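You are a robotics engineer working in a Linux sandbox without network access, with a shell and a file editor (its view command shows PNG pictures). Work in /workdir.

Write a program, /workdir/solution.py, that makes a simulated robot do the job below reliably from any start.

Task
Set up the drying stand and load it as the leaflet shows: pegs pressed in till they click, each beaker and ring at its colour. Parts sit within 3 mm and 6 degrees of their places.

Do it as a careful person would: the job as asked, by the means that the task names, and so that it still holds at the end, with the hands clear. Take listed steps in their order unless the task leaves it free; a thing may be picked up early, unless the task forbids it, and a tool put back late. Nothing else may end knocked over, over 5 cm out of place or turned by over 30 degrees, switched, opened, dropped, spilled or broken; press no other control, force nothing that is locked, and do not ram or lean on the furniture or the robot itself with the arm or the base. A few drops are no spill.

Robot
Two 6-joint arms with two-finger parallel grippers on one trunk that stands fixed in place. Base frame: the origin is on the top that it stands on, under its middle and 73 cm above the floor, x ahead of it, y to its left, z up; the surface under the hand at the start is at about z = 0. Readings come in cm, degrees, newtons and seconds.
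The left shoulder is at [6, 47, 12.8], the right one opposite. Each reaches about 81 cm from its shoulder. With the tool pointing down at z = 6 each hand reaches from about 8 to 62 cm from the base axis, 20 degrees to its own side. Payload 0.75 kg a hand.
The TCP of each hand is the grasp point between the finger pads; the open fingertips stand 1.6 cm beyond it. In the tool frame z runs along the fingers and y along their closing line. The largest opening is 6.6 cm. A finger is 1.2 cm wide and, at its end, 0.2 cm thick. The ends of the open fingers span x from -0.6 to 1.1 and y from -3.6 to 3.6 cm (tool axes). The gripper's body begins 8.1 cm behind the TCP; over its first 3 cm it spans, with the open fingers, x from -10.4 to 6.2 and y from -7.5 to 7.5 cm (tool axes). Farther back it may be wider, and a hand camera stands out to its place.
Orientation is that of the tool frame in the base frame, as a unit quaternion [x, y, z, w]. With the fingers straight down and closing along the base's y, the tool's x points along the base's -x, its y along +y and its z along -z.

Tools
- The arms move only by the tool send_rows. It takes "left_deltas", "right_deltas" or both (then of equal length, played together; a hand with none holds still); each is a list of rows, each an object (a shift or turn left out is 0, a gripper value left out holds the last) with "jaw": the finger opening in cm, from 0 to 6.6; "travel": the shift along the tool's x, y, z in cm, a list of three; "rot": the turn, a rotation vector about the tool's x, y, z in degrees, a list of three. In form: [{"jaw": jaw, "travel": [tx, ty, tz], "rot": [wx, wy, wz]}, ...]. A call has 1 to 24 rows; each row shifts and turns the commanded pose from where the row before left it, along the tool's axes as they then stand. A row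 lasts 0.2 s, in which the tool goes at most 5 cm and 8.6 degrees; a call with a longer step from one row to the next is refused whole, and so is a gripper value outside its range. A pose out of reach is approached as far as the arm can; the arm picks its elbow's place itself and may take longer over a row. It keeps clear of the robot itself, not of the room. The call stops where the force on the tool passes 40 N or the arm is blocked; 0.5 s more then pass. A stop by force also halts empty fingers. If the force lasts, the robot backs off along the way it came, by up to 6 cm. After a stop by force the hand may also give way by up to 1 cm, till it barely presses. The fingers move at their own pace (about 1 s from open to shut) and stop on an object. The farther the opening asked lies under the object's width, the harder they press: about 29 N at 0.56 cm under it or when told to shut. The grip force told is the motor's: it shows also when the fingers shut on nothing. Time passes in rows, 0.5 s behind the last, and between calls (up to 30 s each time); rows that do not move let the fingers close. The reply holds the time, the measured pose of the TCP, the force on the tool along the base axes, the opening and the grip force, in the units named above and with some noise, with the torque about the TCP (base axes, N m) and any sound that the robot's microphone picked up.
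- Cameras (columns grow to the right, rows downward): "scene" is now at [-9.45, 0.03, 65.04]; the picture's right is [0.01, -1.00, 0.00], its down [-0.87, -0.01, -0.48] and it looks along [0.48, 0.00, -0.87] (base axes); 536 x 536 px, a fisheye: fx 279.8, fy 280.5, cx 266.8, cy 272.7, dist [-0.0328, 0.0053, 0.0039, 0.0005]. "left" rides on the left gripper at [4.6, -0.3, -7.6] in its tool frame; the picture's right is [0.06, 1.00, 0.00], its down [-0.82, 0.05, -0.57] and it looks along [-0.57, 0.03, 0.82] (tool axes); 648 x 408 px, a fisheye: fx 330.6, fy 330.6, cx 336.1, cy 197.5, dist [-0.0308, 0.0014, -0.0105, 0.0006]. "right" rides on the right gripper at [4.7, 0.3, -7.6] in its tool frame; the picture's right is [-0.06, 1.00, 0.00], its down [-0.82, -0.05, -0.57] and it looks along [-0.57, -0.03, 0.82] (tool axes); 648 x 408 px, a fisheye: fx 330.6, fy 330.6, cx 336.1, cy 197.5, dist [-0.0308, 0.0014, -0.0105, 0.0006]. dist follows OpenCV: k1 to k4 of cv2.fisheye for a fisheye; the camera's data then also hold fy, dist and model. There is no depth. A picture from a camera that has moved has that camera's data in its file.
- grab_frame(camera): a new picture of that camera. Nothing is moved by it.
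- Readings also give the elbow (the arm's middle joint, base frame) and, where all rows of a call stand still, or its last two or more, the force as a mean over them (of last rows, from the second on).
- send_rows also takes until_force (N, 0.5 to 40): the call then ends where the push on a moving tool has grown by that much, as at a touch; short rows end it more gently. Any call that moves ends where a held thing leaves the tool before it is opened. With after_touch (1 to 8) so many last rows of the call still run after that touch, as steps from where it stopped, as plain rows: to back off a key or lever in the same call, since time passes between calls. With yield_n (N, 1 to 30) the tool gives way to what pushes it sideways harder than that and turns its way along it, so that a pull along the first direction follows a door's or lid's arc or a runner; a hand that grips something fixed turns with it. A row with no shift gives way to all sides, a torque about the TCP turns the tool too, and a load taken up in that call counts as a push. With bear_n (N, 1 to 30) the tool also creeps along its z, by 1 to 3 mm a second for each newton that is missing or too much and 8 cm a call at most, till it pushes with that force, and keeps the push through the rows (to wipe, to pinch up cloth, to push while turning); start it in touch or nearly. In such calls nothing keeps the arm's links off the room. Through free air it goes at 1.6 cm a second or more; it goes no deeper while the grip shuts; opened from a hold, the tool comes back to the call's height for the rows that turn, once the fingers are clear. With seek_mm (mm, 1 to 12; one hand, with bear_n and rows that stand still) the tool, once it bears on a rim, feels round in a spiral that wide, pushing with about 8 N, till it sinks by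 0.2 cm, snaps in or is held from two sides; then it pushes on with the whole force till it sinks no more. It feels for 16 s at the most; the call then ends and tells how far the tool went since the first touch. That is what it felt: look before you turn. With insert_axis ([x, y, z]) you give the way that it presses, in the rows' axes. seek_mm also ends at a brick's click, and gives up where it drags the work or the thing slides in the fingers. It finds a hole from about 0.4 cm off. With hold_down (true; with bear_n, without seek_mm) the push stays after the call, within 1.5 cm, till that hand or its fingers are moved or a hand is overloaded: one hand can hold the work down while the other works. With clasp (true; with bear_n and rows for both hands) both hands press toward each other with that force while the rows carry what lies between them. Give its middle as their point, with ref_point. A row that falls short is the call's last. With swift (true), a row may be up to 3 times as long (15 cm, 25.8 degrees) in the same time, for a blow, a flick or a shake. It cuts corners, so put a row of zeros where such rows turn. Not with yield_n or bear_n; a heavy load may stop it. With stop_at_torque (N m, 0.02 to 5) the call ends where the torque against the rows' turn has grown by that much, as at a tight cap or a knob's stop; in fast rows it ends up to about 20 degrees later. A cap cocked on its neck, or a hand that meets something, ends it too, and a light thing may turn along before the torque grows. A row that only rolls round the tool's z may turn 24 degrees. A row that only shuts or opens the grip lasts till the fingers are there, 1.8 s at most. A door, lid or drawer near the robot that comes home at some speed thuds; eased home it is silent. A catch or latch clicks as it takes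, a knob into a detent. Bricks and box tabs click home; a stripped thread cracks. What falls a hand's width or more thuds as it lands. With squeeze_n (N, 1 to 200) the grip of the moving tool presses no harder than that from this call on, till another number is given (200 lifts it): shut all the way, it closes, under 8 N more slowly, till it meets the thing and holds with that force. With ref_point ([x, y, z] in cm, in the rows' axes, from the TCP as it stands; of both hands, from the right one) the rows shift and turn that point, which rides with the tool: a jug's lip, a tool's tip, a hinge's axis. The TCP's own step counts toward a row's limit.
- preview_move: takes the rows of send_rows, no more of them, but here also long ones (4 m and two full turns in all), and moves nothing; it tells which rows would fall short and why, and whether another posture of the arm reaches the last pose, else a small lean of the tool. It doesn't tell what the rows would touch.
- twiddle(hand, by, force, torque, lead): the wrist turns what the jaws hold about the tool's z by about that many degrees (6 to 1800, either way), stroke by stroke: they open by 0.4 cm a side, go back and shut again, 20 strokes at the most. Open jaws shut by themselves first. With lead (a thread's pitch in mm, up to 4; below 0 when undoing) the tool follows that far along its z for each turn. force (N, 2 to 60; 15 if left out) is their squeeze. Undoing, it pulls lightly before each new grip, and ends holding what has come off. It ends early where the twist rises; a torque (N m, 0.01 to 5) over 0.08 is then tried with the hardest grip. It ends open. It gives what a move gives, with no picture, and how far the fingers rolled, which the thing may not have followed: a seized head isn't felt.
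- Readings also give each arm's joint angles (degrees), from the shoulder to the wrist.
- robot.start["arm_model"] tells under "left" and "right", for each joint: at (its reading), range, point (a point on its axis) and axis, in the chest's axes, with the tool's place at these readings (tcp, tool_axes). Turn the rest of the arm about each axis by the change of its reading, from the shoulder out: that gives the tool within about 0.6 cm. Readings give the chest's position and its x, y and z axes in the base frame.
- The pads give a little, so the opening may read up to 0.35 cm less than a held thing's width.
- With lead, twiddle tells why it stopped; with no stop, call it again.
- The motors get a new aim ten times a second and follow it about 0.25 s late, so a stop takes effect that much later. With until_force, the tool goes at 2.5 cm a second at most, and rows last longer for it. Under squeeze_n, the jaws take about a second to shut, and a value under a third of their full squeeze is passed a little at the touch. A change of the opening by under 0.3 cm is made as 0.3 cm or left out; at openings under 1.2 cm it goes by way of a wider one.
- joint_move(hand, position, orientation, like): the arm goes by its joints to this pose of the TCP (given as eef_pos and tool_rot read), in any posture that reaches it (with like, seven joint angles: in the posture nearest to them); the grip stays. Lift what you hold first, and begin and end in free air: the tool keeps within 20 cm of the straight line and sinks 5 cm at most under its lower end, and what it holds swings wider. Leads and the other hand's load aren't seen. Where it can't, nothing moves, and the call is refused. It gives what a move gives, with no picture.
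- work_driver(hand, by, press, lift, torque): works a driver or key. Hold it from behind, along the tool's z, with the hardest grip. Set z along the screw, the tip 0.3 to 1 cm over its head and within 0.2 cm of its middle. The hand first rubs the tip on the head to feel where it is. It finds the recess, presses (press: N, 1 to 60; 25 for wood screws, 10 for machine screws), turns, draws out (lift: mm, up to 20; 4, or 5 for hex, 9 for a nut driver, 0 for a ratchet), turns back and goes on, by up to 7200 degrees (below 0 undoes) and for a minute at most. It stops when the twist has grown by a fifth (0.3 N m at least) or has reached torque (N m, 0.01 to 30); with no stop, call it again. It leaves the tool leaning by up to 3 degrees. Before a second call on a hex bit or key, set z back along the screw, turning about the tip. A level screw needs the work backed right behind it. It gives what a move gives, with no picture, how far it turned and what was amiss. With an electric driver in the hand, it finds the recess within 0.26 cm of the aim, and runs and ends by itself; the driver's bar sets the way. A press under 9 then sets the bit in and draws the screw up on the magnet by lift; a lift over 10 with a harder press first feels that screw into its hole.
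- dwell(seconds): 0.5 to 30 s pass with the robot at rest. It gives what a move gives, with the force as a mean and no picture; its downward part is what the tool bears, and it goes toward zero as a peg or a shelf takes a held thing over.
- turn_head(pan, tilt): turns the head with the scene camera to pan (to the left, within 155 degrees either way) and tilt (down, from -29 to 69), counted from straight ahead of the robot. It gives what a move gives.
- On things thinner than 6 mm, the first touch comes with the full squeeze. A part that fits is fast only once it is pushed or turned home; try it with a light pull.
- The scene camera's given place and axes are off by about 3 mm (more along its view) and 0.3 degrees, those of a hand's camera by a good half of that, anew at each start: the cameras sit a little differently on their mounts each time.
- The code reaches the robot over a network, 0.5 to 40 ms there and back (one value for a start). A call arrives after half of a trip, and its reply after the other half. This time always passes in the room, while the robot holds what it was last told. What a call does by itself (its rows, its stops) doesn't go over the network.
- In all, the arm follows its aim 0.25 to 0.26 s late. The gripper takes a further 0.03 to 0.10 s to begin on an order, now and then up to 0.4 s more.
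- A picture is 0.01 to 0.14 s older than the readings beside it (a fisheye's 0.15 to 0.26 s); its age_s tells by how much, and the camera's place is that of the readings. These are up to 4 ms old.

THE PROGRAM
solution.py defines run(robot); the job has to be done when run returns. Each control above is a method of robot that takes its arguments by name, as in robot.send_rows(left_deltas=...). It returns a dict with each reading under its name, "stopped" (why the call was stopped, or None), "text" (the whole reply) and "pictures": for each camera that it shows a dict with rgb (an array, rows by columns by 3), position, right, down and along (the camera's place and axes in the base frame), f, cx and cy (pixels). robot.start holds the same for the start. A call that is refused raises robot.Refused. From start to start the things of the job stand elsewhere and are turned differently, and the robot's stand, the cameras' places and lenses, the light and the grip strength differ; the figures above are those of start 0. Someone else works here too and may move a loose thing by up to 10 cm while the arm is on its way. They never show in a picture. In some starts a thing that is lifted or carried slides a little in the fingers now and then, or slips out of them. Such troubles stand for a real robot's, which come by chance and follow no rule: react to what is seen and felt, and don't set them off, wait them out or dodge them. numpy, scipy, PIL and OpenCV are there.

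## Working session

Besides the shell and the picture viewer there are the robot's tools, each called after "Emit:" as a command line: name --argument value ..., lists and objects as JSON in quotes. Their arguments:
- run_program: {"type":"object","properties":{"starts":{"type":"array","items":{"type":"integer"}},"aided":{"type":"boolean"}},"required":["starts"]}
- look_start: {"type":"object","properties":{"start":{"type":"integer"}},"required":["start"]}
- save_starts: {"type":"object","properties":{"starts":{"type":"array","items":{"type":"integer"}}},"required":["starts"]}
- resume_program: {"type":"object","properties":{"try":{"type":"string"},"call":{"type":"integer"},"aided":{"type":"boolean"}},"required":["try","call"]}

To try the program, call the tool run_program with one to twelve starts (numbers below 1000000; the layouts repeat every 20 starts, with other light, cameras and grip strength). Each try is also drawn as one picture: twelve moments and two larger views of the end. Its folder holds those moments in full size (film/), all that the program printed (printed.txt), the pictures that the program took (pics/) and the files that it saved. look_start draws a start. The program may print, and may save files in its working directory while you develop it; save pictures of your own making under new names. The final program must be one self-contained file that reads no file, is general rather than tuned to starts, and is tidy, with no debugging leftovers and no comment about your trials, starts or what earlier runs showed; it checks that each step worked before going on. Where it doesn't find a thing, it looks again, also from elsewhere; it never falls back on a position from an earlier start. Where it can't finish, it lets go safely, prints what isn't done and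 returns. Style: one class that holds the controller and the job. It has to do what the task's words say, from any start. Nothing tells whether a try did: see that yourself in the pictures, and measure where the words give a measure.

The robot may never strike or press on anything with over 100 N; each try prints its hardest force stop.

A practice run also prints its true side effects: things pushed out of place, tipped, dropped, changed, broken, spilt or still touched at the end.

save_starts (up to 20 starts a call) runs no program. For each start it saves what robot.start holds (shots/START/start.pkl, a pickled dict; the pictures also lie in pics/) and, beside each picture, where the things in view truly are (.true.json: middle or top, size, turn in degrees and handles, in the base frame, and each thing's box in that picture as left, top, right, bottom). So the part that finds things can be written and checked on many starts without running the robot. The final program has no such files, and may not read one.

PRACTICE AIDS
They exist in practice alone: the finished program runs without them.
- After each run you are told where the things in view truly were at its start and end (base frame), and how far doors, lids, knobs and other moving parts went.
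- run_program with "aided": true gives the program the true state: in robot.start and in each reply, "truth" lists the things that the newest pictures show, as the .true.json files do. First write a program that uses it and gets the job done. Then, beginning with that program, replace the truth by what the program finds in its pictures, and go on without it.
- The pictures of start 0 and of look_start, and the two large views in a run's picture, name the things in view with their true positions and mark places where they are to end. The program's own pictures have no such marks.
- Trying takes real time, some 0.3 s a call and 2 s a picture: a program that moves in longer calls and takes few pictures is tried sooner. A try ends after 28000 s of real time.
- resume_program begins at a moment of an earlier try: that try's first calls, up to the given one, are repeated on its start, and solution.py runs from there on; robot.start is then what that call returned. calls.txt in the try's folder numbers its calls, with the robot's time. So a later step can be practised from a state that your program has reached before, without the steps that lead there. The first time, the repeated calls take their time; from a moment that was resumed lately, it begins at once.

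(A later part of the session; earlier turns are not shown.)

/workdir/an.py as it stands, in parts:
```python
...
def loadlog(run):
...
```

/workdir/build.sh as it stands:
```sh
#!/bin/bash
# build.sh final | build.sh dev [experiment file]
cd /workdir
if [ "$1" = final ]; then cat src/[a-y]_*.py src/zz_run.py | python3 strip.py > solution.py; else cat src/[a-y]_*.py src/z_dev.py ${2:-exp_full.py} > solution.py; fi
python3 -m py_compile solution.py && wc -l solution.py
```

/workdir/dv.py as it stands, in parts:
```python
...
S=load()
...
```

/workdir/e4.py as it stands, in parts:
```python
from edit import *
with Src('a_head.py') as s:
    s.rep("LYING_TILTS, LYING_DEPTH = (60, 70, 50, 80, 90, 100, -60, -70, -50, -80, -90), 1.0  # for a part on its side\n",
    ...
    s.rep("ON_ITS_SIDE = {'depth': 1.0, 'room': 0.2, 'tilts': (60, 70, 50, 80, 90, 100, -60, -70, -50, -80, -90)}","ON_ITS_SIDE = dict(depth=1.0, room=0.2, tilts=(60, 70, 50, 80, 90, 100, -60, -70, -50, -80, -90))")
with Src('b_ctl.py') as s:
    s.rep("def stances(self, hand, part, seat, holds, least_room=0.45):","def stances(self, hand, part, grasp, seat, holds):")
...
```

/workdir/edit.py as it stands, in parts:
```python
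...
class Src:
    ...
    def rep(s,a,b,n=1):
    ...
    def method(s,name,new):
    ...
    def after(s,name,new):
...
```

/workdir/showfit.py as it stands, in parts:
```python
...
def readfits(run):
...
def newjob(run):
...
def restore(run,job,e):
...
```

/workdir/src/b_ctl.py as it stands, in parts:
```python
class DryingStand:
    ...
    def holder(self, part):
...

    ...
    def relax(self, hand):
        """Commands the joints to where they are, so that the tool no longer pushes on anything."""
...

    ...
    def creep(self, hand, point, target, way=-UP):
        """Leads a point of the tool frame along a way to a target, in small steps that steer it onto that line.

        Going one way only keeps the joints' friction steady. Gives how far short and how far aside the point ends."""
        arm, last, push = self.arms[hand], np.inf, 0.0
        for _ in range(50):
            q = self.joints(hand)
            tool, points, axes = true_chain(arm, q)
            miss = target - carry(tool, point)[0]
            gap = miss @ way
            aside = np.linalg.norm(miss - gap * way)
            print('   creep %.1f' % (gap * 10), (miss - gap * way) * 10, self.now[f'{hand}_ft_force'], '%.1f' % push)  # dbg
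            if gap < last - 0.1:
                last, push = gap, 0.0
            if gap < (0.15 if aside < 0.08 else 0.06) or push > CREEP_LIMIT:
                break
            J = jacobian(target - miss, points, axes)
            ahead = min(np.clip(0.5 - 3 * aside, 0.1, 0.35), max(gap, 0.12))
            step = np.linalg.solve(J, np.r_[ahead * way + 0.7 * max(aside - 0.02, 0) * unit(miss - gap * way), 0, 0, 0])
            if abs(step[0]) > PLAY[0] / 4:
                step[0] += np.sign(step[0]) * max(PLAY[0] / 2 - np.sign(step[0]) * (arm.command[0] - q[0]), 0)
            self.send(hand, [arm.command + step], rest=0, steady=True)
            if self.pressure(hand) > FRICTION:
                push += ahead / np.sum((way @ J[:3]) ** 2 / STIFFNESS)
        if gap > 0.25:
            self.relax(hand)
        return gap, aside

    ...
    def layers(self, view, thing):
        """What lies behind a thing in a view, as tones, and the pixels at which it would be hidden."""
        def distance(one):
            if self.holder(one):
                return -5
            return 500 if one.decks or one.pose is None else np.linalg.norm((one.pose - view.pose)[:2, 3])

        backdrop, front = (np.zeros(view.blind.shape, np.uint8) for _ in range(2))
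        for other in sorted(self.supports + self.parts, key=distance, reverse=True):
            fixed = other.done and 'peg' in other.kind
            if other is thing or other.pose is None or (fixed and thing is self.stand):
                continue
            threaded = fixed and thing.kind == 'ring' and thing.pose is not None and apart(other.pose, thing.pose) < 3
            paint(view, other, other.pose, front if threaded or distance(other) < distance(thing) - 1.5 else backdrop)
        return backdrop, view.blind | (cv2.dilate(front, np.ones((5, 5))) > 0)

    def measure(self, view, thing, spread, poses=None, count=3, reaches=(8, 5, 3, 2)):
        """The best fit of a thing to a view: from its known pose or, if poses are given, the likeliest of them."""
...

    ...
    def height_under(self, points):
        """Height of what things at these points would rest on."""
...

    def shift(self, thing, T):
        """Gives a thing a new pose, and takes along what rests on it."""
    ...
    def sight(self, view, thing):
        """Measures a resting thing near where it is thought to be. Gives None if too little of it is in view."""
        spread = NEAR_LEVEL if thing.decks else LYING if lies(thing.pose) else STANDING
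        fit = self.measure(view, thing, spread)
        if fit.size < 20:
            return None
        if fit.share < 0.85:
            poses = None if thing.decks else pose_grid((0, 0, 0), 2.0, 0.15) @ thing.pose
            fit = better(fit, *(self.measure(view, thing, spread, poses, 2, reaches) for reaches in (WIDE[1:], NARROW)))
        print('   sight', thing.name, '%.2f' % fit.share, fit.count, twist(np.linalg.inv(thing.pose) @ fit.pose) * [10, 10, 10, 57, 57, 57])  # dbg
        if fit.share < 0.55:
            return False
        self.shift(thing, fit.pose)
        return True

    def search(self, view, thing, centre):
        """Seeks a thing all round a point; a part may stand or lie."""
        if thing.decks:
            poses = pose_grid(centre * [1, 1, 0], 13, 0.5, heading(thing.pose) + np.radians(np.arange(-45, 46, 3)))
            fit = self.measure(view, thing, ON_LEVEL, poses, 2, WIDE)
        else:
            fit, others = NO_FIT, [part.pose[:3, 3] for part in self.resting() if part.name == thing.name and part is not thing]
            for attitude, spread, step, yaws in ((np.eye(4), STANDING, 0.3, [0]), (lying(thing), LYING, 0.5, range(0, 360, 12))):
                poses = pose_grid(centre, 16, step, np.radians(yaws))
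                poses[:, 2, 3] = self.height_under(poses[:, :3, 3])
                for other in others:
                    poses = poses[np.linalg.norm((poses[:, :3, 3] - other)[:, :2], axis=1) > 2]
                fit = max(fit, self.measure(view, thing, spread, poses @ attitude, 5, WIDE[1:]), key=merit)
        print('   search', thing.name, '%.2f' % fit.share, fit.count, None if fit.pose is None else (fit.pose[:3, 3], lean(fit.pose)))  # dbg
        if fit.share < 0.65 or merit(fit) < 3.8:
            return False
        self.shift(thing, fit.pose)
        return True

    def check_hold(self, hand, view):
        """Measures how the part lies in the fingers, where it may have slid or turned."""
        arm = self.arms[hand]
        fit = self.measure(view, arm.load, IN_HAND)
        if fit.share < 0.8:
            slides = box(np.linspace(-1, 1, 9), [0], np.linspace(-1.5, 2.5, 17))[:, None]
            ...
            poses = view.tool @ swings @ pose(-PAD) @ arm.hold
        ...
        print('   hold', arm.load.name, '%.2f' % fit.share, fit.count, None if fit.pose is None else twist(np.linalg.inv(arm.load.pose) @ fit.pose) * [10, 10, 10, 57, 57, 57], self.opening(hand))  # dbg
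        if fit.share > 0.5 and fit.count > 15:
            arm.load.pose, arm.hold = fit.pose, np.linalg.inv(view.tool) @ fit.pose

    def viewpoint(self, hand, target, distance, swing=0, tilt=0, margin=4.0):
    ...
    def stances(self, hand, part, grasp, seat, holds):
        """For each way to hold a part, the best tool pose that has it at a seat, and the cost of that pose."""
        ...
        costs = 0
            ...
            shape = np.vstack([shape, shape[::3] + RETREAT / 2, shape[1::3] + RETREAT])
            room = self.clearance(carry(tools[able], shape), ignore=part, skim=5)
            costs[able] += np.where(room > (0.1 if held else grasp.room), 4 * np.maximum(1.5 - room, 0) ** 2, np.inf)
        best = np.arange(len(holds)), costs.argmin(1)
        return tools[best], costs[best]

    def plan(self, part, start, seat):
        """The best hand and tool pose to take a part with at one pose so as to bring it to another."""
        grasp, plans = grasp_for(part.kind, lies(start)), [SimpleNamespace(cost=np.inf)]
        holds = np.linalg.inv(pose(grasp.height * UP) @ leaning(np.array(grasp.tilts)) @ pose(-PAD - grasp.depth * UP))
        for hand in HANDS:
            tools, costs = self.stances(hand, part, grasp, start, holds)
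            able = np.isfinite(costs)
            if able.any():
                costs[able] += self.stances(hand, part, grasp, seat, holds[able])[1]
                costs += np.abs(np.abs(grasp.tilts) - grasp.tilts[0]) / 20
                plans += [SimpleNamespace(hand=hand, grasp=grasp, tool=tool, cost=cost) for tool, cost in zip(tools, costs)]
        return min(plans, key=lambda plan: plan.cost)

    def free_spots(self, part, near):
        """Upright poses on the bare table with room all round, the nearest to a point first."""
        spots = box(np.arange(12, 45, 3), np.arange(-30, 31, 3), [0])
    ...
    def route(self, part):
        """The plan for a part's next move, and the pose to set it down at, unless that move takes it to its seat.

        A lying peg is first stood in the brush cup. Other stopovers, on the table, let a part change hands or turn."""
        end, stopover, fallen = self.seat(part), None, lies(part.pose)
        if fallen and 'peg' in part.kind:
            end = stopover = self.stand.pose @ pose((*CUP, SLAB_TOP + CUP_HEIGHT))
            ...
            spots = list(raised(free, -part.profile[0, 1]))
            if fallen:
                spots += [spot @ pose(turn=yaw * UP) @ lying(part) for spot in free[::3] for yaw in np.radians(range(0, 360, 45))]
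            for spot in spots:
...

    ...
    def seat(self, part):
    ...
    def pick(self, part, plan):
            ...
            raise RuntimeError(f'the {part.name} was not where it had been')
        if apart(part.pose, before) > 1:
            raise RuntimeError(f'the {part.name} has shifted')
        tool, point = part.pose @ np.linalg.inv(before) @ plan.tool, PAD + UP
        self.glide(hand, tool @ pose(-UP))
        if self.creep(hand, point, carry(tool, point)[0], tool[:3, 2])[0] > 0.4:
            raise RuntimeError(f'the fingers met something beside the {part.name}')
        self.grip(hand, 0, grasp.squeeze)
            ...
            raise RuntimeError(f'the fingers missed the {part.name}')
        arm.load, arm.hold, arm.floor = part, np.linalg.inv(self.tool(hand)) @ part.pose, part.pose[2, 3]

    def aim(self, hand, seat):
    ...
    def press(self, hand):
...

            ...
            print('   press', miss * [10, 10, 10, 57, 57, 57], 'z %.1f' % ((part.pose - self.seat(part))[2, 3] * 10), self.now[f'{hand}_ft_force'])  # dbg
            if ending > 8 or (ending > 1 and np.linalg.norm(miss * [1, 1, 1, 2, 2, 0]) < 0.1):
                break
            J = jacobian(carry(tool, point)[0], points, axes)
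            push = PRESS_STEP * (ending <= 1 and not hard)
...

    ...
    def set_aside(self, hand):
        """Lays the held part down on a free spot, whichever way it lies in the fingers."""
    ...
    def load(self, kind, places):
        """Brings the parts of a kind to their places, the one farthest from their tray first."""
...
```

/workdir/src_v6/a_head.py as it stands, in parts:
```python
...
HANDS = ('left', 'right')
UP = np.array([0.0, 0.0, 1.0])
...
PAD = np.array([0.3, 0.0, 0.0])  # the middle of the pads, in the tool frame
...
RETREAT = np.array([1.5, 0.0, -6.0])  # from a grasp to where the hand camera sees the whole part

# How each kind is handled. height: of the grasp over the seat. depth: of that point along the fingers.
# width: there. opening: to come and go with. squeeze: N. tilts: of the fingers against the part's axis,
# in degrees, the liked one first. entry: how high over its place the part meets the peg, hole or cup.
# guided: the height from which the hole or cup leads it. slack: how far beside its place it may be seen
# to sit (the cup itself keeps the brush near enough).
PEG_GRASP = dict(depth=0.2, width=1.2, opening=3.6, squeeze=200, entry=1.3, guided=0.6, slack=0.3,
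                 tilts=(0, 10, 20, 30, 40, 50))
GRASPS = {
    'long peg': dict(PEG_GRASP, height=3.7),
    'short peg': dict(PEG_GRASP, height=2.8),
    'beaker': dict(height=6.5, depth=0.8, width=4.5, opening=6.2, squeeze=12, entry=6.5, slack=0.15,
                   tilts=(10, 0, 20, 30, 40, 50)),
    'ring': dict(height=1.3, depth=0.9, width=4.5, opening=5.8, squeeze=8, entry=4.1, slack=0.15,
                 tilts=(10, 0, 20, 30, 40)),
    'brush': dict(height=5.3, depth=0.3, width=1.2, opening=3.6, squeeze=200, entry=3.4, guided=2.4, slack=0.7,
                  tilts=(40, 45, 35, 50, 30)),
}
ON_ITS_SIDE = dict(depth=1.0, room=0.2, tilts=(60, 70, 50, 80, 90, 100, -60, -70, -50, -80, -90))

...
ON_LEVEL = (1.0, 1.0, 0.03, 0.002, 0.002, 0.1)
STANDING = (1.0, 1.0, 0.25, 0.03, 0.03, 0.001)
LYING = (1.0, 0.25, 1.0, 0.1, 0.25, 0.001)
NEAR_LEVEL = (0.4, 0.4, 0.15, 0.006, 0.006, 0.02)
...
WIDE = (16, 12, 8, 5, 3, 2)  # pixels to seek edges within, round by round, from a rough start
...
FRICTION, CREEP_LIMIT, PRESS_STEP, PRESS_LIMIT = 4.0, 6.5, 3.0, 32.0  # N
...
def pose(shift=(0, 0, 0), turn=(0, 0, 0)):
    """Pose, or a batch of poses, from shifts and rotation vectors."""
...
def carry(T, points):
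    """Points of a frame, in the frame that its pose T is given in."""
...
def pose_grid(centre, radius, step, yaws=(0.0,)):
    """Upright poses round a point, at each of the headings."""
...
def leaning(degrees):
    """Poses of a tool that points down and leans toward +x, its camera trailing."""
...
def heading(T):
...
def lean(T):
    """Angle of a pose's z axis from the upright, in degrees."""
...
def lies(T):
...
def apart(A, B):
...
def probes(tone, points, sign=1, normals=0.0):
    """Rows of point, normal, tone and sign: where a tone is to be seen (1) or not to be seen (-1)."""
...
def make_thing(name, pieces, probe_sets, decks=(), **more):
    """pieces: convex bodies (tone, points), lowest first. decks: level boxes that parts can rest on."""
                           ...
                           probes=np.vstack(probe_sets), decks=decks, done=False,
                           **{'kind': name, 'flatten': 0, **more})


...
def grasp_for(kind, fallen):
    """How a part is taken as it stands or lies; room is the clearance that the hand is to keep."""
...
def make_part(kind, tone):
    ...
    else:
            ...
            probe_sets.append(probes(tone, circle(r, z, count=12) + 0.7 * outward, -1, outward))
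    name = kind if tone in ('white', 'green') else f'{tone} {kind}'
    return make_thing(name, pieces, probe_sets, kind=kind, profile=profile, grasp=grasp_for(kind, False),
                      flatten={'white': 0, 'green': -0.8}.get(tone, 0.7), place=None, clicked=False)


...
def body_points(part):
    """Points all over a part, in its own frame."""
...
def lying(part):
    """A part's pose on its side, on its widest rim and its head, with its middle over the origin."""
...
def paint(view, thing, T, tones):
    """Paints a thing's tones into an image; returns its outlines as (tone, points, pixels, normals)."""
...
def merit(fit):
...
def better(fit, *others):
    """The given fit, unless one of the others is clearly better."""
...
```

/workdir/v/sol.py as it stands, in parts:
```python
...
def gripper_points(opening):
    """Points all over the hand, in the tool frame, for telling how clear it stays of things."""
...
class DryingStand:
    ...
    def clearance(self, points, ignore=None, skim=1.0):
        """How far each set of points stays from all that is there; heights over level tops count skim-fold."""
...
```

```bash
cd /workdir && python3 - <<'E'
from edit import Src
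with Src('a_head.py') as s:
    s.rep("""# How each kind is handled. height: of the grasp over the seat. depth: of that point along the fingers.
# width: there. opening: to come and go with. squeeze: N. tilts: of the fingers against the part's axis,
# in degrees, the liked one first. entry: how high over its place the part meets the peg, hole or cup.
# guided: the height from which the hole or cup leads it. slack: how far beside its place it may be seen
# to sit (the cup itself keeps the brush near enough).
""","""# How each kind is handled. heights: of the grasp over the seat; all but the first are for a fallen part.
# depth: of that point along the fingers. width: there. opening: to come and go with. squeeze: N.
# tilts: of the fingers against the part's axis, in degrees, the liked one first. entry: how high over
# its place the part meets the peg, hole or cup. guided: the height from which the hole or cup leads it.
# slack: how far beside its place it may be seen to sit (the cup itself keeps the brush near enough).
""")
    s.rep("dict(PEG_GRASP, height=3.7)","dict(PEG_GRASP, heights=(3.7, 4.7, 5.7))")
    s.rep("dict(PEG_GRASP, height=2.8)","dict(PEG_GRASP, heights=(2.8, 3.5))")
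    s.rep("dict(height=6.5, depth=0.8,","dict(heights=(6.5, 5.0, 3.5), depth=0.8,")
    s.rep("dict(height=1.3, depth=0.9,","dict(heights=(1.3, 1.6), depth=0.9,")
    s.rep("""dict(height=5.3, depth=0.3, width=1.2, opening=3.6, squeeze=200, entry=3.4, guided=2.4, slack=0.7,
                  tilts=(40, 45, 35, 50, 30)),""","""dict(heights=(5.3, 6.3, 3.5, 2.0), depth=0.3, width=1.2, opening=3.6, squeeze=200, entry=3.4, guided=2.4,
                  slack=0.7, tilts=(40, 45, 35, 50, 30)),""")
    s.rep("ON_ITS_SIDE = dict(depth=1.0, room=0.2, tilts=(60, 70, 50, 80, 90, 100, -60, -70, -50, -80, -90))",
          "ON_ITS_SIDE = dict(depth=1.0, tilts=(60, 70, 50, 80, 90, 105, 120, -60, -70, -50, -80, -90, -105))")
    s.rep("LYING = (1.0, 0.25, 1.0, 0.1, 0.25, 0.001)","FALLEN = (0.8, 0.5, 0.8, 0.15, 0.25, 0.001)")
    s.method('lies','''
def fallen(T):
    return lean(T) > 15
''')
    s.method('grasp_for','''
def grasps_for(kind, T):
    """How a part may be taken at a pose, the liked way first; room is the clearance that the hand is to keep."""
    grasp = GRASPS[kind]
    if not fallen(T):
        return [SimpleNamespace(**grasp, height=grasp['heights'][0], room=0.45)]
    grasp = {**grasp, **({} if kind == 'ring' else ON_ITS_SIDE), 'opening': min(grasp['opening'], grasp['width'] + 1.5)}
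    return [SimpleNamespace(**grasp, height=height, room=0.1) for height in grasp['heights']]
''')
    s.rep("""    name = kind if tone in ('white', 'green') else f'{tone} {kind}'
    return make_thing(name, pieces, probe_sets, kind=kind, profile=profile, grasp=grasp_for(kind, False),
""","""    if kind == 'brush':
        probe_sets += [probes(ground, np.outer(np.linspace(9, 11.5, 12), UP), -1) for ground in ('table', 'teal')]
    name = kind if tone in ('white', 'green') else f'{tone} {kind}'
    return make_thing(name, pieces, probe_sets, kind=kind, tone=tone, profile=profile, grasp=grasps_for(kind, pose())[0],
""")
    s.rep("**{'kind': name, 'flatten': 0, **more})","**{'kind': name, 'tone': None, 'flatten': 0, **more})")
    s.after('lying','''
def tumbled(part):
    """Poses in which a fallen part may lie or lean on something, with its lowest point at the origin."""
    pitches = np.radians((0, -25, -50 if part.kind == 'ring' else 25))
    poses = pose(turn=np.outer(pitches, (1, 0, 0))) @ lying(part)
    points = carry(poses, body_points(part))
    return pose(-points[np.arange(len(poses)), points[..., 2].argmin(1)]) @ poses
''')
with Src('b_ctl.py') as s:
    s.rep("""            threaded = fixed and thing.kind == 'ring' and thing.pose is not None and apart(other.pose, thing.pose) < 3
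            paint(view, other, other.pose, front if threaded or distance(other) < distance(thing) - 1.5 else backdrop)
""","""            alike = thing.tone and other.tone == thing.tone and not self.holder(thing)
            threaded = fixed and thing.kind == 'ring' and thing.pose is not None and apart(other.pose, thing.pose) < 3
            hides = alike or threaded or distance(other) < distance(thing) - 1.5
            paint(view, other, other.pose, front if hides else backdrop)
""")
    s.rep("""and the pixels at which it would be hidden.\"\"\"""","""and the pixels at which it would be hidden or mistaken.\"\"\"""")
    s.rep("LYING if lies(thing.pose) else STANDING","FALLEN if fallen(thing.pose) else STANDING")
    s.method('search','''
    def search(self, view, thing, centre):
        """Seeks a thing all round a point; a part may stand, lie or lean."""
        if thing.decks:
            poses = pose_grid(centre * [1, 1, 0], 13, 0.5, heading(thing.pose) + np.radians(np.arange(-45, 46, 3)))
            fit = self.measure(view, thing, ON_LEVEL, poses, 2, WIDE)
        else:
            upright, turned = pose_grid(centre, 16, 0.3), pose_grid(centre, 16, 0.5, np.radians(np.arange(0, 360, 12)))
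            for poses in (upright, turned):
                poses[:, 2, 3] = self.height_under(poses[:, :3, 3])
            fit = better(self.measure(view, thing, STANDING, upright, 5, WIDE[1:]),
                         *(self.measure(view, thing, FALLEN, turned @ way, 4, WIDE[1:]) for way in tumbled(thing)))
        print('   search', thing.name, '%.2f' % fit.share, fit.count, None if fit.pose is None else (fit.pose[:3, 3], lean(fit.pose)))  # dbg
        if fit.share < 0.7 or merit(fit) < 3.8:
            return False
        self.shift(thing, fit.pose)
        return True
''')
    s.method('plan','''
    def plan(self, part, start, seat):
        """The best hand, grasp and tool pose to take a part with at one pose so as to bring it to another."""
        plans = [SimpleNamespace(cost=np.inf)]
        for rank, grasp in enumerate(grasps_for(part.kind, start)):
            holds = np.linalg.inv(pose(grasp.height * UP) @ leaning(np.array(grasp.tilts)) @ pose(-PAD - grasp.depth * UP))
            for hand in HANDS:
                tools, costs = self.stances(hand, part, grasp, start, holds)
                able = np.isfinite(costs)
                if able.any():
                    costs[able] += self.stances(hand, part, grasp, seat, holds[able])[1]
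                    costs += rank / 2 + np.abs(np.abs(grasp.tilts) - grasp.tilts[0]) / 20
                    plans += [SimpleNamespace(hand=hand, grasp=grasp, tool=T, cost=cost) for T, cost in zip(tools, costs)]
        return min(plans, key=lambda plan: plan.cost)
''')
    s.rep("""        end, stopover, fallen = self.seat(part), None, lies(part.pose)
        if fallen and 'peg' in part.kind:""","""        end, stopover = self.seat(part), None
        if fallen(part.pose) and 'peg' in part.kind:""")
    s.rep("""            if fallen:
                spots += [spot @ pose(turn=yaw * UP) @ lying(part) for spot in free[::3] for yaw in np.radians(range(0, 360, 45))]""",
"""            if fallen(part.pose):
                spots += [spot @ pose(turn=yaw * UP) @ lying(part) for spot in free[::4] for yaw in np.arange(6) * np.pi / 3]""")
E
grep -n "lies(\|LYING\|grasp_for" src/*.py
cat > t51.py <<'E'
"""search for dropped parts in logged pictures, against the truth"""
from showfit import *
import io,contextlib
CASES=[('020_start60','brush',606,640),('020_start61','long peg',143,160),('020_start62','pink beaker',388,400),('020_start63','pink beaker',357,365),('020_start65','long peg',98,130),('020_start66','long peg',187,216),('020_start66','yellow ring',569,580),('020_start63','short peg',230,330),('020_start64','short peg',200,380)]
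ims=[]
for run,name,a,b in CASES:
    run='runs/'+run; job=newjob(run); truth={n:d.get('truth') for n,nm,kw,d in loadlog(run) if nm=='grab_frame'}; done=set(); first=None; k=0
    for e in readfits(run):
        thing=(job.supports+job.parts)[e['index']]
        if thing.name!=name or not a<=e['call']<=b or e['call'] in done or e['spread'][4]!=0.25: continue
        if first is None: first=e
        if e['index']!=first['index'] or k>=3: continue
        done.add(e['call']); k+=1
        v,thing=restore(run,job,e); v.image=v.image.astype(np.float32); thing.pose=first['state'][e['index']]
        t=time.time(); out=io.StringIO()
        with contextlib.redirect_stdout(out): ok=job.search(v,thing,thing.pose[:3,3])
        mid=S.carry(thing.pose,np.array([0,0,thing.profile[[0,-1],1].mean()]))[0]
        tr=[t_ for t_ in truth[e['call']] or [] if all(w in t_['name'] for w in name.split()) and t_['tilt']>10]
        print(run[5:],e['call'],ok,out.getvalue().split('(')[0].strip(),mid,'lean %.0f'%S.lean(thing.pose),'| true',[(t_['centre'],t_['tilt']) for t_ in tr],'%.1fs'%(time.time()-t))
E
python3 t51.py
```

```text
020_start60 606 True search brush 0.96 27 [ 21.   -32.38   3.85] lean 63 | true [([19.4, -33.0, 1.7], 97)] 2.0s
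020_start60 608 True search brush 0.95 35 [ 20.43 -32.72   1.89] lean 84 | true [([19.4, -33.0, 1.7], 97)] 2.2s
020_start60 610 True search brush 0.97 36 [ 20.3  -32.86   2.73] lean 113 | true [([19.4, -33.0, 1.7], 97)] 2.0s
020_start61 143 True search long peg 1.00 28 [ 33.39 -23.76   3.35] lean 102 | true [([33.1, -23.4, 3.3], 102)] 1.7s
020_start61 145 True search long peg 1.00 45 [ 33.37 -23.74   3.45] lean 97 | true [([33.1, -23.4, 3.3], 102)] 1.7s
020_start61 147 True search long peg 1.00 46 [ 33.19 -23.9    4.75] lean 109 | true [([33.1, -23.4, 3.3], 102)] 1.7s
020_start62 388 True search pink beaker 0.89 40 [45.92  3.25  3.74] lean 114 | true [([45.8, 2.8, 3.4], 112)] 1.7s
020_start62 390 True search pink beaker 0.97 76 [46.04  3.19  3.77] lean 115 | true [([45.8, 2.8, 3.4], 112)] 1.6s
020_start62 392 True search pink beaker 1.00 77 [45.99  3.18  3.75] lean 114 | true [([45.8, 2.8, 3.4], 112)] 1.6s
020_start63 357 True search pink beaker 0.98 56 [49.95 11.32  2.2 ] lean 95 | true [([49.3, 11.0, 2.4], 93)] 1.8s
020_start63 359 True search pink beaker 1.00 75 [49.79 11.41  2.3 ] lean 93 | true [([49.3, 11.0, 2.4], 93)] 1.7s
020_start63 361 True search pink beaker 1.00 76 [49.77 11.36  2.28] lean 95 | true [([49.3, 11.0, 2.4], 93)] 1.8s
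020_start65 98 True search long peg 0.97 31 [ 31.63 -17.05   1.35] lean 105 | true [([31.1, -17.4, 2.0], 88)] 1.8s
020_start65 100 False search long peg 0.27 11 [ 32.27 -10.45   7.94] lean 0 | true [([31.1, -17.4, 2.0], 88)] 1.7s
020_start65 102 False search long peg 0.28 19 [ 32.27 -10.45   7.94] lean 0 | true [([31.1, -17.4, 2.0], 88)] 1.7s
020_start66 187 False search long peg 0.40 19 [26.35  0.8   1.83] lean 1 | true [([20.8, -37.2, 29.3], 23)] 1.6s
020_start66 189 False search long peg 0.55 30 [26.35  0.8   1.83] lean 1 | true [([20.8, -37.2, 29.3], 23)] 1.8s
020_start66 191 False search long peg 0.69 11 [26.35  0.8   1.83] lean 1 | true [([20.8, -37.2, 29.3], 23)] 1.5s
020_start66 569 True search yellow ring 0.86 49 [31.1  14.19  2.3 ] lean 38 | true [([31.2, 12.9, 2.0], 141)] 1.4s
020_start63 250 True search short peg 1.00 50 [41.1  -9.55  1.71] lean 1 | true [] 1.7s
020_start64 246 True search short peg 1.00 45 [38.98 -7.19  1.43] lean 103 | true [([38.6, -7.6, 1.1], 103)] 2.0s
020_start64 248 True search short peg 1.00 58 [39.08 -7.12  1.48] lean 104 | true [([38.6, -7.6, 1.1], 103)] 1.8s
```

```bash
cd /workdir && python3 - <<'E'
from edit import Src
with Src('b_ctl.py') as s:
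    s.rep("""            fit = better(self.measure(view, thing, STANDING, upright, 5, WIDE[1:]),
                         *(self.measure(view, thing, FALLEN, turned @ way, 4, WIDE[1:]) for way in tumbled(thing)))
""","""            fit = better(self.measure(view, thing, STANDING, upright, 5, WIDE[1:]),
                         better(*(self.measure(view, thing, FALLEN, turned @ way, 4, WIDE[1:]) for way in tumbled(thing))))
""")
with Src('a_head.py') as s:
    s.rep('"""Poses in which a fallen part may lie or lean on something, with its lowest point at the origin."""','"""Poses of a fallen part, first lying flat, then leaning on something, with its lowest point at the origin."""')
E
python3 - <<'E'
s=open('/workdir/t51.py').read()
s=s.replace("k>=3","k>=2")
s+='''        if ok and k==1:
            kk=0
            for kind,places in S.STEPS:
                for c,(x,y) in places.items():
                    p=job.parts[kk]; kk+=1; p.place=S.pose((x,y,2))
            for a_ in job.arms.values(): a_.load=None
            t=time.time(); plan,stop=job.route(thing)
            if np.isfinite(plan.cost): print('     PLAN',plan.hand,'h',plan.grasp.height,'%.1f'%plan.cost,'tilt %.0f'%(180-S.lean(np.linalg.inv(thing.pose)@plan.tool)),None if stop is None else (stop[:3,3],'%.0f'%S.lean(stop)),'%.0fs'%(time.time()-t))
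            else: print('     NO PLAN %.0fs'%(time.time()-t))
'''
open('/workdir/t51.py','w').write(s)
E
python3 t51.py
```

```text
020_start60 606 True search brush 0.96 27 [ 21.   -32.38   3.85] lean 63 | true [([19.4, -33.0, 1.7], 97)] 2.0s
     PLAN right h 5.3 2.9 tilt 50 None 3s
020_start60 608 True search brush 0.95 35 [ 20.43 -32.72   1.89] lean 84 | true [([19.4, -33.0, 1.7], 97)] 1.8s
020_start61 143 True search long peg 1.00 28 [ 33.39 -23.76   3.35] lean 102 | true [([33.1, -23.4, 3.3], 102)] 1.9s
   routes [inf] inf
     NO PLAN 37s
020_start61 145 True search long peg 1.00 44 [ 33.4  -23.72   3.51] lean 101 | true [([33.1, -23.4, 3.3], 102)] 2.1s
020_start62 388 True search pink beaker 0.89 40 [45.92  3.25  3.74] lean 114 | true [([45.8, 2.8, 3.4], 112)] 1.8s
   routes [10.05 10.08 10.17 10.24 10.37] inf
     PLAN left h 3.5 4.9 tilt 105 (array([24.37, -1.95,  2.61]), '93') 54s
020_start62 390 True search pink beaker 0.97 76 [46.04  3.19  3.77] lean 115 | true [([45.8, 2.8, 3.4], 112)] 1.6s
020_start63 357 True search pink beaker 0.98 56 [49.95 11.32  2.2 ] lean 95 | true [([49.3, 11.0, 2.4], 93)] 1.7s
   routes [inf] inf
     NO PLAN 21s
020_start63 359 True search pink beaker 0.99 75 [49.81 11.35  2.26] lean 96 | true [([49.3, 11.0, 2.4], 93)] 2.4s
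020_start65 98 True search long peg 0.97 31 [ 31.63 -17.05   1.35] lean 105 | true [([31.1, -17.4, 2.0], 88)] 1.9s
   routes [inf] inf
     NO PLAN 36s
020_start65 100 False search long peg 0.27 11 [ 32.27 -10.45   7.94] lean 0 | true [([31.1, -17.4, 2.0], 88)] 2.0s
020_start66 187 False search long peg 0.40 19 [26.35  0.8   1.83] lean 1 | true [([20.8, -37.2, 29.3], 23)] 2.2s
020_start66 189 False search long peg 0.55 30 [26.35  0.8   1.83] lean 1 | true [([20.8, -37.2, 29.3], 23)] 1.9s
020_start66 569 True search yellow ring 0.86 49 [31.1  14.19  2.3 ] lean 38 | true [([31.2, 12.9, 2.0], 141)] 1.4s
     PLAN left h 1.6 5.5 tilt 10 None 0s
020_start63 250 True search short peg 1.00 50 [41.1  -9.55  1.71] lean 1 | true [] 1.5s
     PLAN right h 2.8 1.6 tilt 10 None 0s
020_start64 246 True search short peg 1.00 45 [38.98 -7.19  1.43] lean 103 | true [([38.6, -7.6, 1.1], 103)] 1.9s
   routes [11.56 15.78 15.83 15.98 16.95] 11.55531648335239
     PLAN right h 2.8 11.6 tilt 90 (array([22.15, -5.94,  5.33]), '0') 27s
020_start64 248 True search short peg 1.00 55 [39.05 -7.11  1.34] lean 103 | true [([38.6, -7.6, 1.1], 103)] 1.5s
```

```bash
cd /workdir && cat > t52.py <<'E'
from showfit import *
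import io,contextlib
def case(run,name,call):
    run='runs/'+run; job=newjob(run)
    for e in readfits(run):
        thing=(job.supports+job.parts)[e['index']]
        if thing.name==name and e['call']==call and e['spread'][4]==0.25: break
    v,thing=restore(run,job,e); v.image=v.image.astype(np.float32); job.search(v,thing,thing.pose[:3,3])
    kk=0
    for kind,places in S.STEPS:
        for c,(x,y) in places.items():
            p=job.parts[kk]; kk+=1; p.place=S.pose((x,y,2))
    return job,thing
if __name__=='__main__':
  np.set_printoptions(precision=1)
  for c in (('020_start61','long peg',143),('020_start65','long peg',98),('020_start63','pink beaker',357)):
    job,part=case(*c)
    for grasp in S.grasps_for(part.kind,part.pose):
        holds=np.linalg.inv(S.pose(grasp.height*S.UP)@S.leaning(np.array(grasp.tilts))@S.pose(-S.PAD-grasp.depth*S.UP))
        spins=S.pose(turn=np.outer(np.radians(np.arange(0,360,10)),S.UP)); tools=part.pose@spins@np.linalg.inv(holds)[:,None]
        shape=S.gripper_points(grasp.opening); shape=np.vstack([shape, shape[::3] + S.RETREAT / 2, shape[1::3] + S.RETREAT])
        room=job.clearance(S.carry(tools,shape),ignore=part,skim=5).max(1)
        print(grasp.height,'room',room)
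        for h in S.HANDS:
            a=job.stances(h,part,grasp,part.pose,holds)[1]
            if np.isfinite(a).any(): print('    ',h,a,'\n     put',job.stances(h,part,grasp,job.stand.pose@S.pose((*S.CUP,5.4)),holds)[1])
E
python3 t52.py
```

```text
   search long peg 1.00 28 (array([ 35.6, -22.4,   3.9]), np.float64(102.44094283553189))
3.7 room [-0.5 -0.4 -0.4 -0.4 -0.3 -0.2 -0.5 -0.5 -0.5 -0.5 -0.4 -0.5 -0.4]
4.7 room [-0.5 -0.6 -0.5 -0.6 -0.6 -0.2 -0.5 -0.5 -0.5 -0.5 -0.5 -0.5 -0.2]
5.7 room [-0.8 -0.8 -0.9 -0.8 -0.8 -0.1 -0.5 -0.9 -0.8 -0.9 -0.6 -0.5  0. ]
   search long peg 0.97 31 (array([ 32.5, -14.6,   2. ]), np.float64(104.87657836374835))
3.7 room [ -2.2  -0.9 -11.8  -0.9  -0.7  -0.6  -0.7  -0.8  -0.9  -1.1  -0.8  -0.5  -0.6]
4.7 room [ -3.   -1.9 -13.1  -1.7  -1.6  -1.6  -1.7  -1.7  -1.7  -1.8  -1.6  -1.6  -1.6]
5.7 room [ -3.7  -2.8 -14.4  -2.9  -2.8  -2.5  -2.6  -2.7  -2.7  -2.9  -2.9  -2.7  -2.5]
   search pink beaker 0.98 56 (array([50.3, 15.2,  2.6]), np.float64(95.3923209672079))
6.5 room [-1.7 -1.6 -2.  -1.5 -1.5 -1.6 -1.6 -1.6 -1.6 -2.  -1.5 -1.5 -1.6]
5.0 room [-1.7 -1.7 -1.8 -1.6 -1.6 -1.7 -1.7 -1.7 -1.7 -1.7 -1.6 -1.6 -1.7]
3.5 room [-1.8 -1.8 -1.8 -1.7 -1.5 -1.5 -1.8 -1.8 -1.7 -1.8 -1.7 -1.5 -1.5]
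```

```bash
cd /workdir && python3 - <<'E'
from edit import Src
with Src('a_head.py') as s:
    s.method('grasps_for','''
def grasps_for(kind, T):
    """How a part may be taken at a pose, the liked way first; by graze, the fingertips may seem to reach into things."""
    grasp = GRASPS[kind]
    if not fallen(T):
        return [SimpleNamespace(**grasp, height=grasp['heights'][0], graze=0)]
    grasp = {**grasp, **({} if kind == 'ring' else ON_ITS_SIDE), 'opening': min(grasp['opening'], grasp['width'] + 1.3)}
    return [SimpleNamespace(**grasp, height=height, graze=2.2) for height in grasp['heights']]
''')
with Src('b_ctl.py') as s:
    s.rep("""            room = self.clearance(carry(tools[able], shape), ignore=part, skim=5)
            costs[able] += np.where(room > (0.1 if held else grasp.room), 4 * np.maximum(1.5 - room, 0) ** 2, np.inf)
""","""            tips, body = (self.clearance(carry(tools[able], shape[which]), ignore=part, skim=5)
                          for which in (shape[:, 2] > -1.5, shape[:, 2] <= -1.5))
            clear = np.minimum(tips + grasp.graze, body) > (0.1 if held else 0.45)
            costs[able] += np.where(clear, 4 * np.maximum(1.5 - np.minimum(tips, body), 0) ** 2, np.inf)
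""")
    # guards
    s.rep("""        if fit.share > 0.5 and fit.count > 15:
            arm.load.pose, arm.hold = fit.pose, np.linalg.inv(view.tool) @ fit.pose
""","""        arm.doubts += 1
        if fit.share > 0.5 and fit.count > 15:
            arm.load.pose, arm.hold, arm.doubts = fit.pose, np.linalg.inv(view.tool) @ fit.pose, 0
        elif arm.doubts > 1 and fit.share < 0.45:
            self.set_aside(hand)
            raise RuntimeError(f'the {self.work.name} could not be made out in the fingers')
""")
    s.rep("""        arm.load, arm.hold, arm.floor = part, np.linalg.inv(self.tool(hand)) @ part.pose, part.pose[2, 3]
""","""        arm.load, arm.hold, arm.floor, arm.doubts = part, np.linalg.inv(self.tool(hand)) @ part.pose, part.pose[2, 3], 0
""")
    s.rep("""        if apart(part.pose, before) > 1:
            raise RuntimeError(f'the {part.name} has shifted')
        tool, point = part.pose @ np.linalg.inv(before) @ plan.tool, PAD + UP
""","""        tool, point = part.pose @ np.linalg.inv(before) @ plan.tool, PAD + UP
        if max(apart(part.pose, before), apart(tool @ pose(RETREAT), plan.tool @ pose(RETREAT)) - 0.5) > 1:
            raise RuntimeError(f'the {part.name} has shifted')
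""")
    s.rep("""            if gap < (0.15 if aside < 0.08 else 0.06) or push > CREEP_LIMIT:
                break
""","""            if aside > 1.2:
                self.relax(hand)
                raise RuntimeError(f'the {hand} hand was pushed off its way')
            if gap < (0.15 if aside < 0.08 else 0.06) or push > CREEP_LIMIT:
                break
""")
    s.rep("""            if ending > 8 or (ending > 1 and np.linalg.norm(miss * [1, 1, 1, 2, 2, 0]) < 0.1):
                break
""","""            off, force = np.linalg.norm(miss * [1, 1, 1, 2, 2, 0]), np.linalg.norm(self.now[f'{hand}_ft_force'])
            if off > 1 or ending > 8 or (ending > 1 and (off < 0.1 or force > PRESS_LIMIT)):
                break
""")
E
python3 t51.py; python3 - <<'E'
import re,glob,numpy as np
for f in sorted(glob.glob('/workdir/runs/02*/dbg.txt')+glob.glob('/workdir/runs/01[4-9]*/dbg.txt')):
    a=[np.linalg.norm(np.array(m[1].split(),float)) for l in open(f) if (m:=re.match(r'\s+creep \S+ \[(.*?)\]',l))]
    p=[np.linalg.norm(np.array(m[1].split(),float)[:2]) for l in open(f) if (m:=re.match(r'\s+press \[(.*?)\]',l))]
    print(f.split('/')[-2],'%.1f %.1f'%(max(a),max(p or [0])),end='; ')
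E
```

```text
020_start60 606 True search brush 0.96 27 [ 21.   -32.38   3.85] lean 63 | true [([19.4, -33.0, 1.7], 97)] 2.0s
     PLAN right h 6.3 2.9 tilt 50 None 4s
020_start60 608 True search brush 0.95 35 [ 20.43 -32.72   1.89] lean 84 | true [([19.4, -33.0, 1.7], 97)] 2.1s
020_start61 143 True search long peg 1.00 28 [ 33.39 -23.76   3.35] lean 102 | true [([33.1, -23.4, 3.3], 102)] 1.5s
   routes [27.8  27.87 27.92 27.97 28.14] 37.7838622101035
     PLAN right h 3.7 22.2 tilt 120 (array([ 21.  , -12.22,   1.88]), '102') 67s
020_start61 145 True search long peg 1.00 44 [ 33.4  -23.72   3.51] lean 101 | true [([33.1, -23.4, 3.3], 102)] 1.8s
020_start62 388 True search pink beaker 0.89 40 [45.92  3.25  3.74] lean 114 | true [([45.8, 2.8, 3.4], 112)] 1.8s
   routes [10.05 10.08 10.17 10.24 10.37] inf
     PLAN left h 3.5 4.9 tilt 105 (array([24.37, -1.95,  2.61]), '93') 53s
020_start62 390 True search pink beaker 0.97 76 [46.04  3.19  3.77] lean 115 | true [([45.8, 2.8, 3.4], 112)] 2.8s
020_start63 357 True search pink beaker 0.98 56 [49.95 11.32  2.2 ] lean 95 | true [([49.3, 11.0, 2.4], 93)] 1.8s
   routes [37.75 38.12 38.25 38.32 38.51] 45.07219295499793
     PLAN left h 3.5 32.7 tilt 90 (array([ 14.63, -13.95,   2.61]), '93') 55s
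020_start63 359 True search pink beaker 0.99 75 [49.81 11.35  2.26] lean 96 | true [([49.3, 11.0, 2.4], 93)] 1.9s
020_start65 98 True search long peg 0.97 31 [ 31.63 -17.05   1.35] lean 105 | true [([31.1, -17.4, 2.0], 88)] 2.0s
   routes [25.46 25.86 25.9  25.94 26.06] inf
     PLAN right h 3.7 20.0 tilt 90 (array([21.  , 12.22,  1.88]), '102') 58s
020_start65 100 False search long peg 0.27 11 [ 32.27 -10.45   7.94] lean 0 | true [([31.1, -17.4, 2.0], 88)] 1.9s
020_start66 187 False search long peg 0.40 19 [26.35  0.8   1.83] lean 1 | true [([20.8, -37.2, 29.3], 23)] 1.9s
020_start66 189 False search long peg 0.55 30 [26.35  0.8   1.83] lean 1 | true [([20.8, -37.2, 29.3], 23)] 2.1s
020_start66 569 True search yellow ring 0.86 49 [31.1  14.19  2.3 ] lean 38 | true [([31.2, 12.9, 2.0], 141)] 1.3s
     PLAN left h 1.6 5.5 tilt 10 None 0s
020_start63 250 True search short peg 1.00 50 [41.1  -9.55  1.71] lean 1 | true [] 1.8s
     PLAN right h 2.8 1.6 tilt 10 None 0s
020_start64 246 True search short peg 1.00 45 [38.98 -7.19  1.43] lean 103 | true [([38.6, -7.6, 1.1], 103)] 1.7s
   routes [12.6  15.14 15.2  15.34 16.31] 12.601126991296521
     PLAN right h 2.8 12.6 tilt 90 (array([22.15, -5.94,  5.33]), '0') 29s
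020_start64 248 True search short peg 1.00 55 [39.05 -7.11  1.34] lean 103 | true [([38.6, -7.6, 1.1], 103)] 1.7s
014_start41 4.0 4.2; 014_start44 4.2 2.6; 014_start45 6.1 5.6; 014_start47 4.4 2.4; 014_start48 4.1 3.3; 014_start49 5.8 1.3; 014_start51 5.7 3.0; 014_start53 4.5 2.3; 015_start53 2.0 0.0; 016_start41 2.0 0.0; 017_start49 1.8 0.0; 018_start32 6.4 3.4; 018_start34 5.1 3.4; 018_start35 3.7 5.4; 018_start37 3.8 2.1; 018_start38 4.2 3.4; 018_start39 4.6 1.6; 018_start40 3.5 1.9; 018_start50 4.1 5.4; 019_start50 1.7 0.0; 020_start60 12.8 1.5; 020_start61 2.9 1.9; 020_start62 4.4 5.1; 020_start63 3.4 3.8; 020_start64 4.9 2.8; 020_start65 2.2 1.3; 020_start66 30.4 37.6; 020_start67 4.0 2.2; 
```

```bash
cd /workdir && ./build.sh dev exp_drop.py && timeout 500 python3 t19.py 3 2>&1 | tail -3 | cut -c1-200
```

```text
1503 solution.py
   REVIEW brush [-0.  0.  0.] lean 0.0
The drying stand is set up and loaded.
268 1246
```

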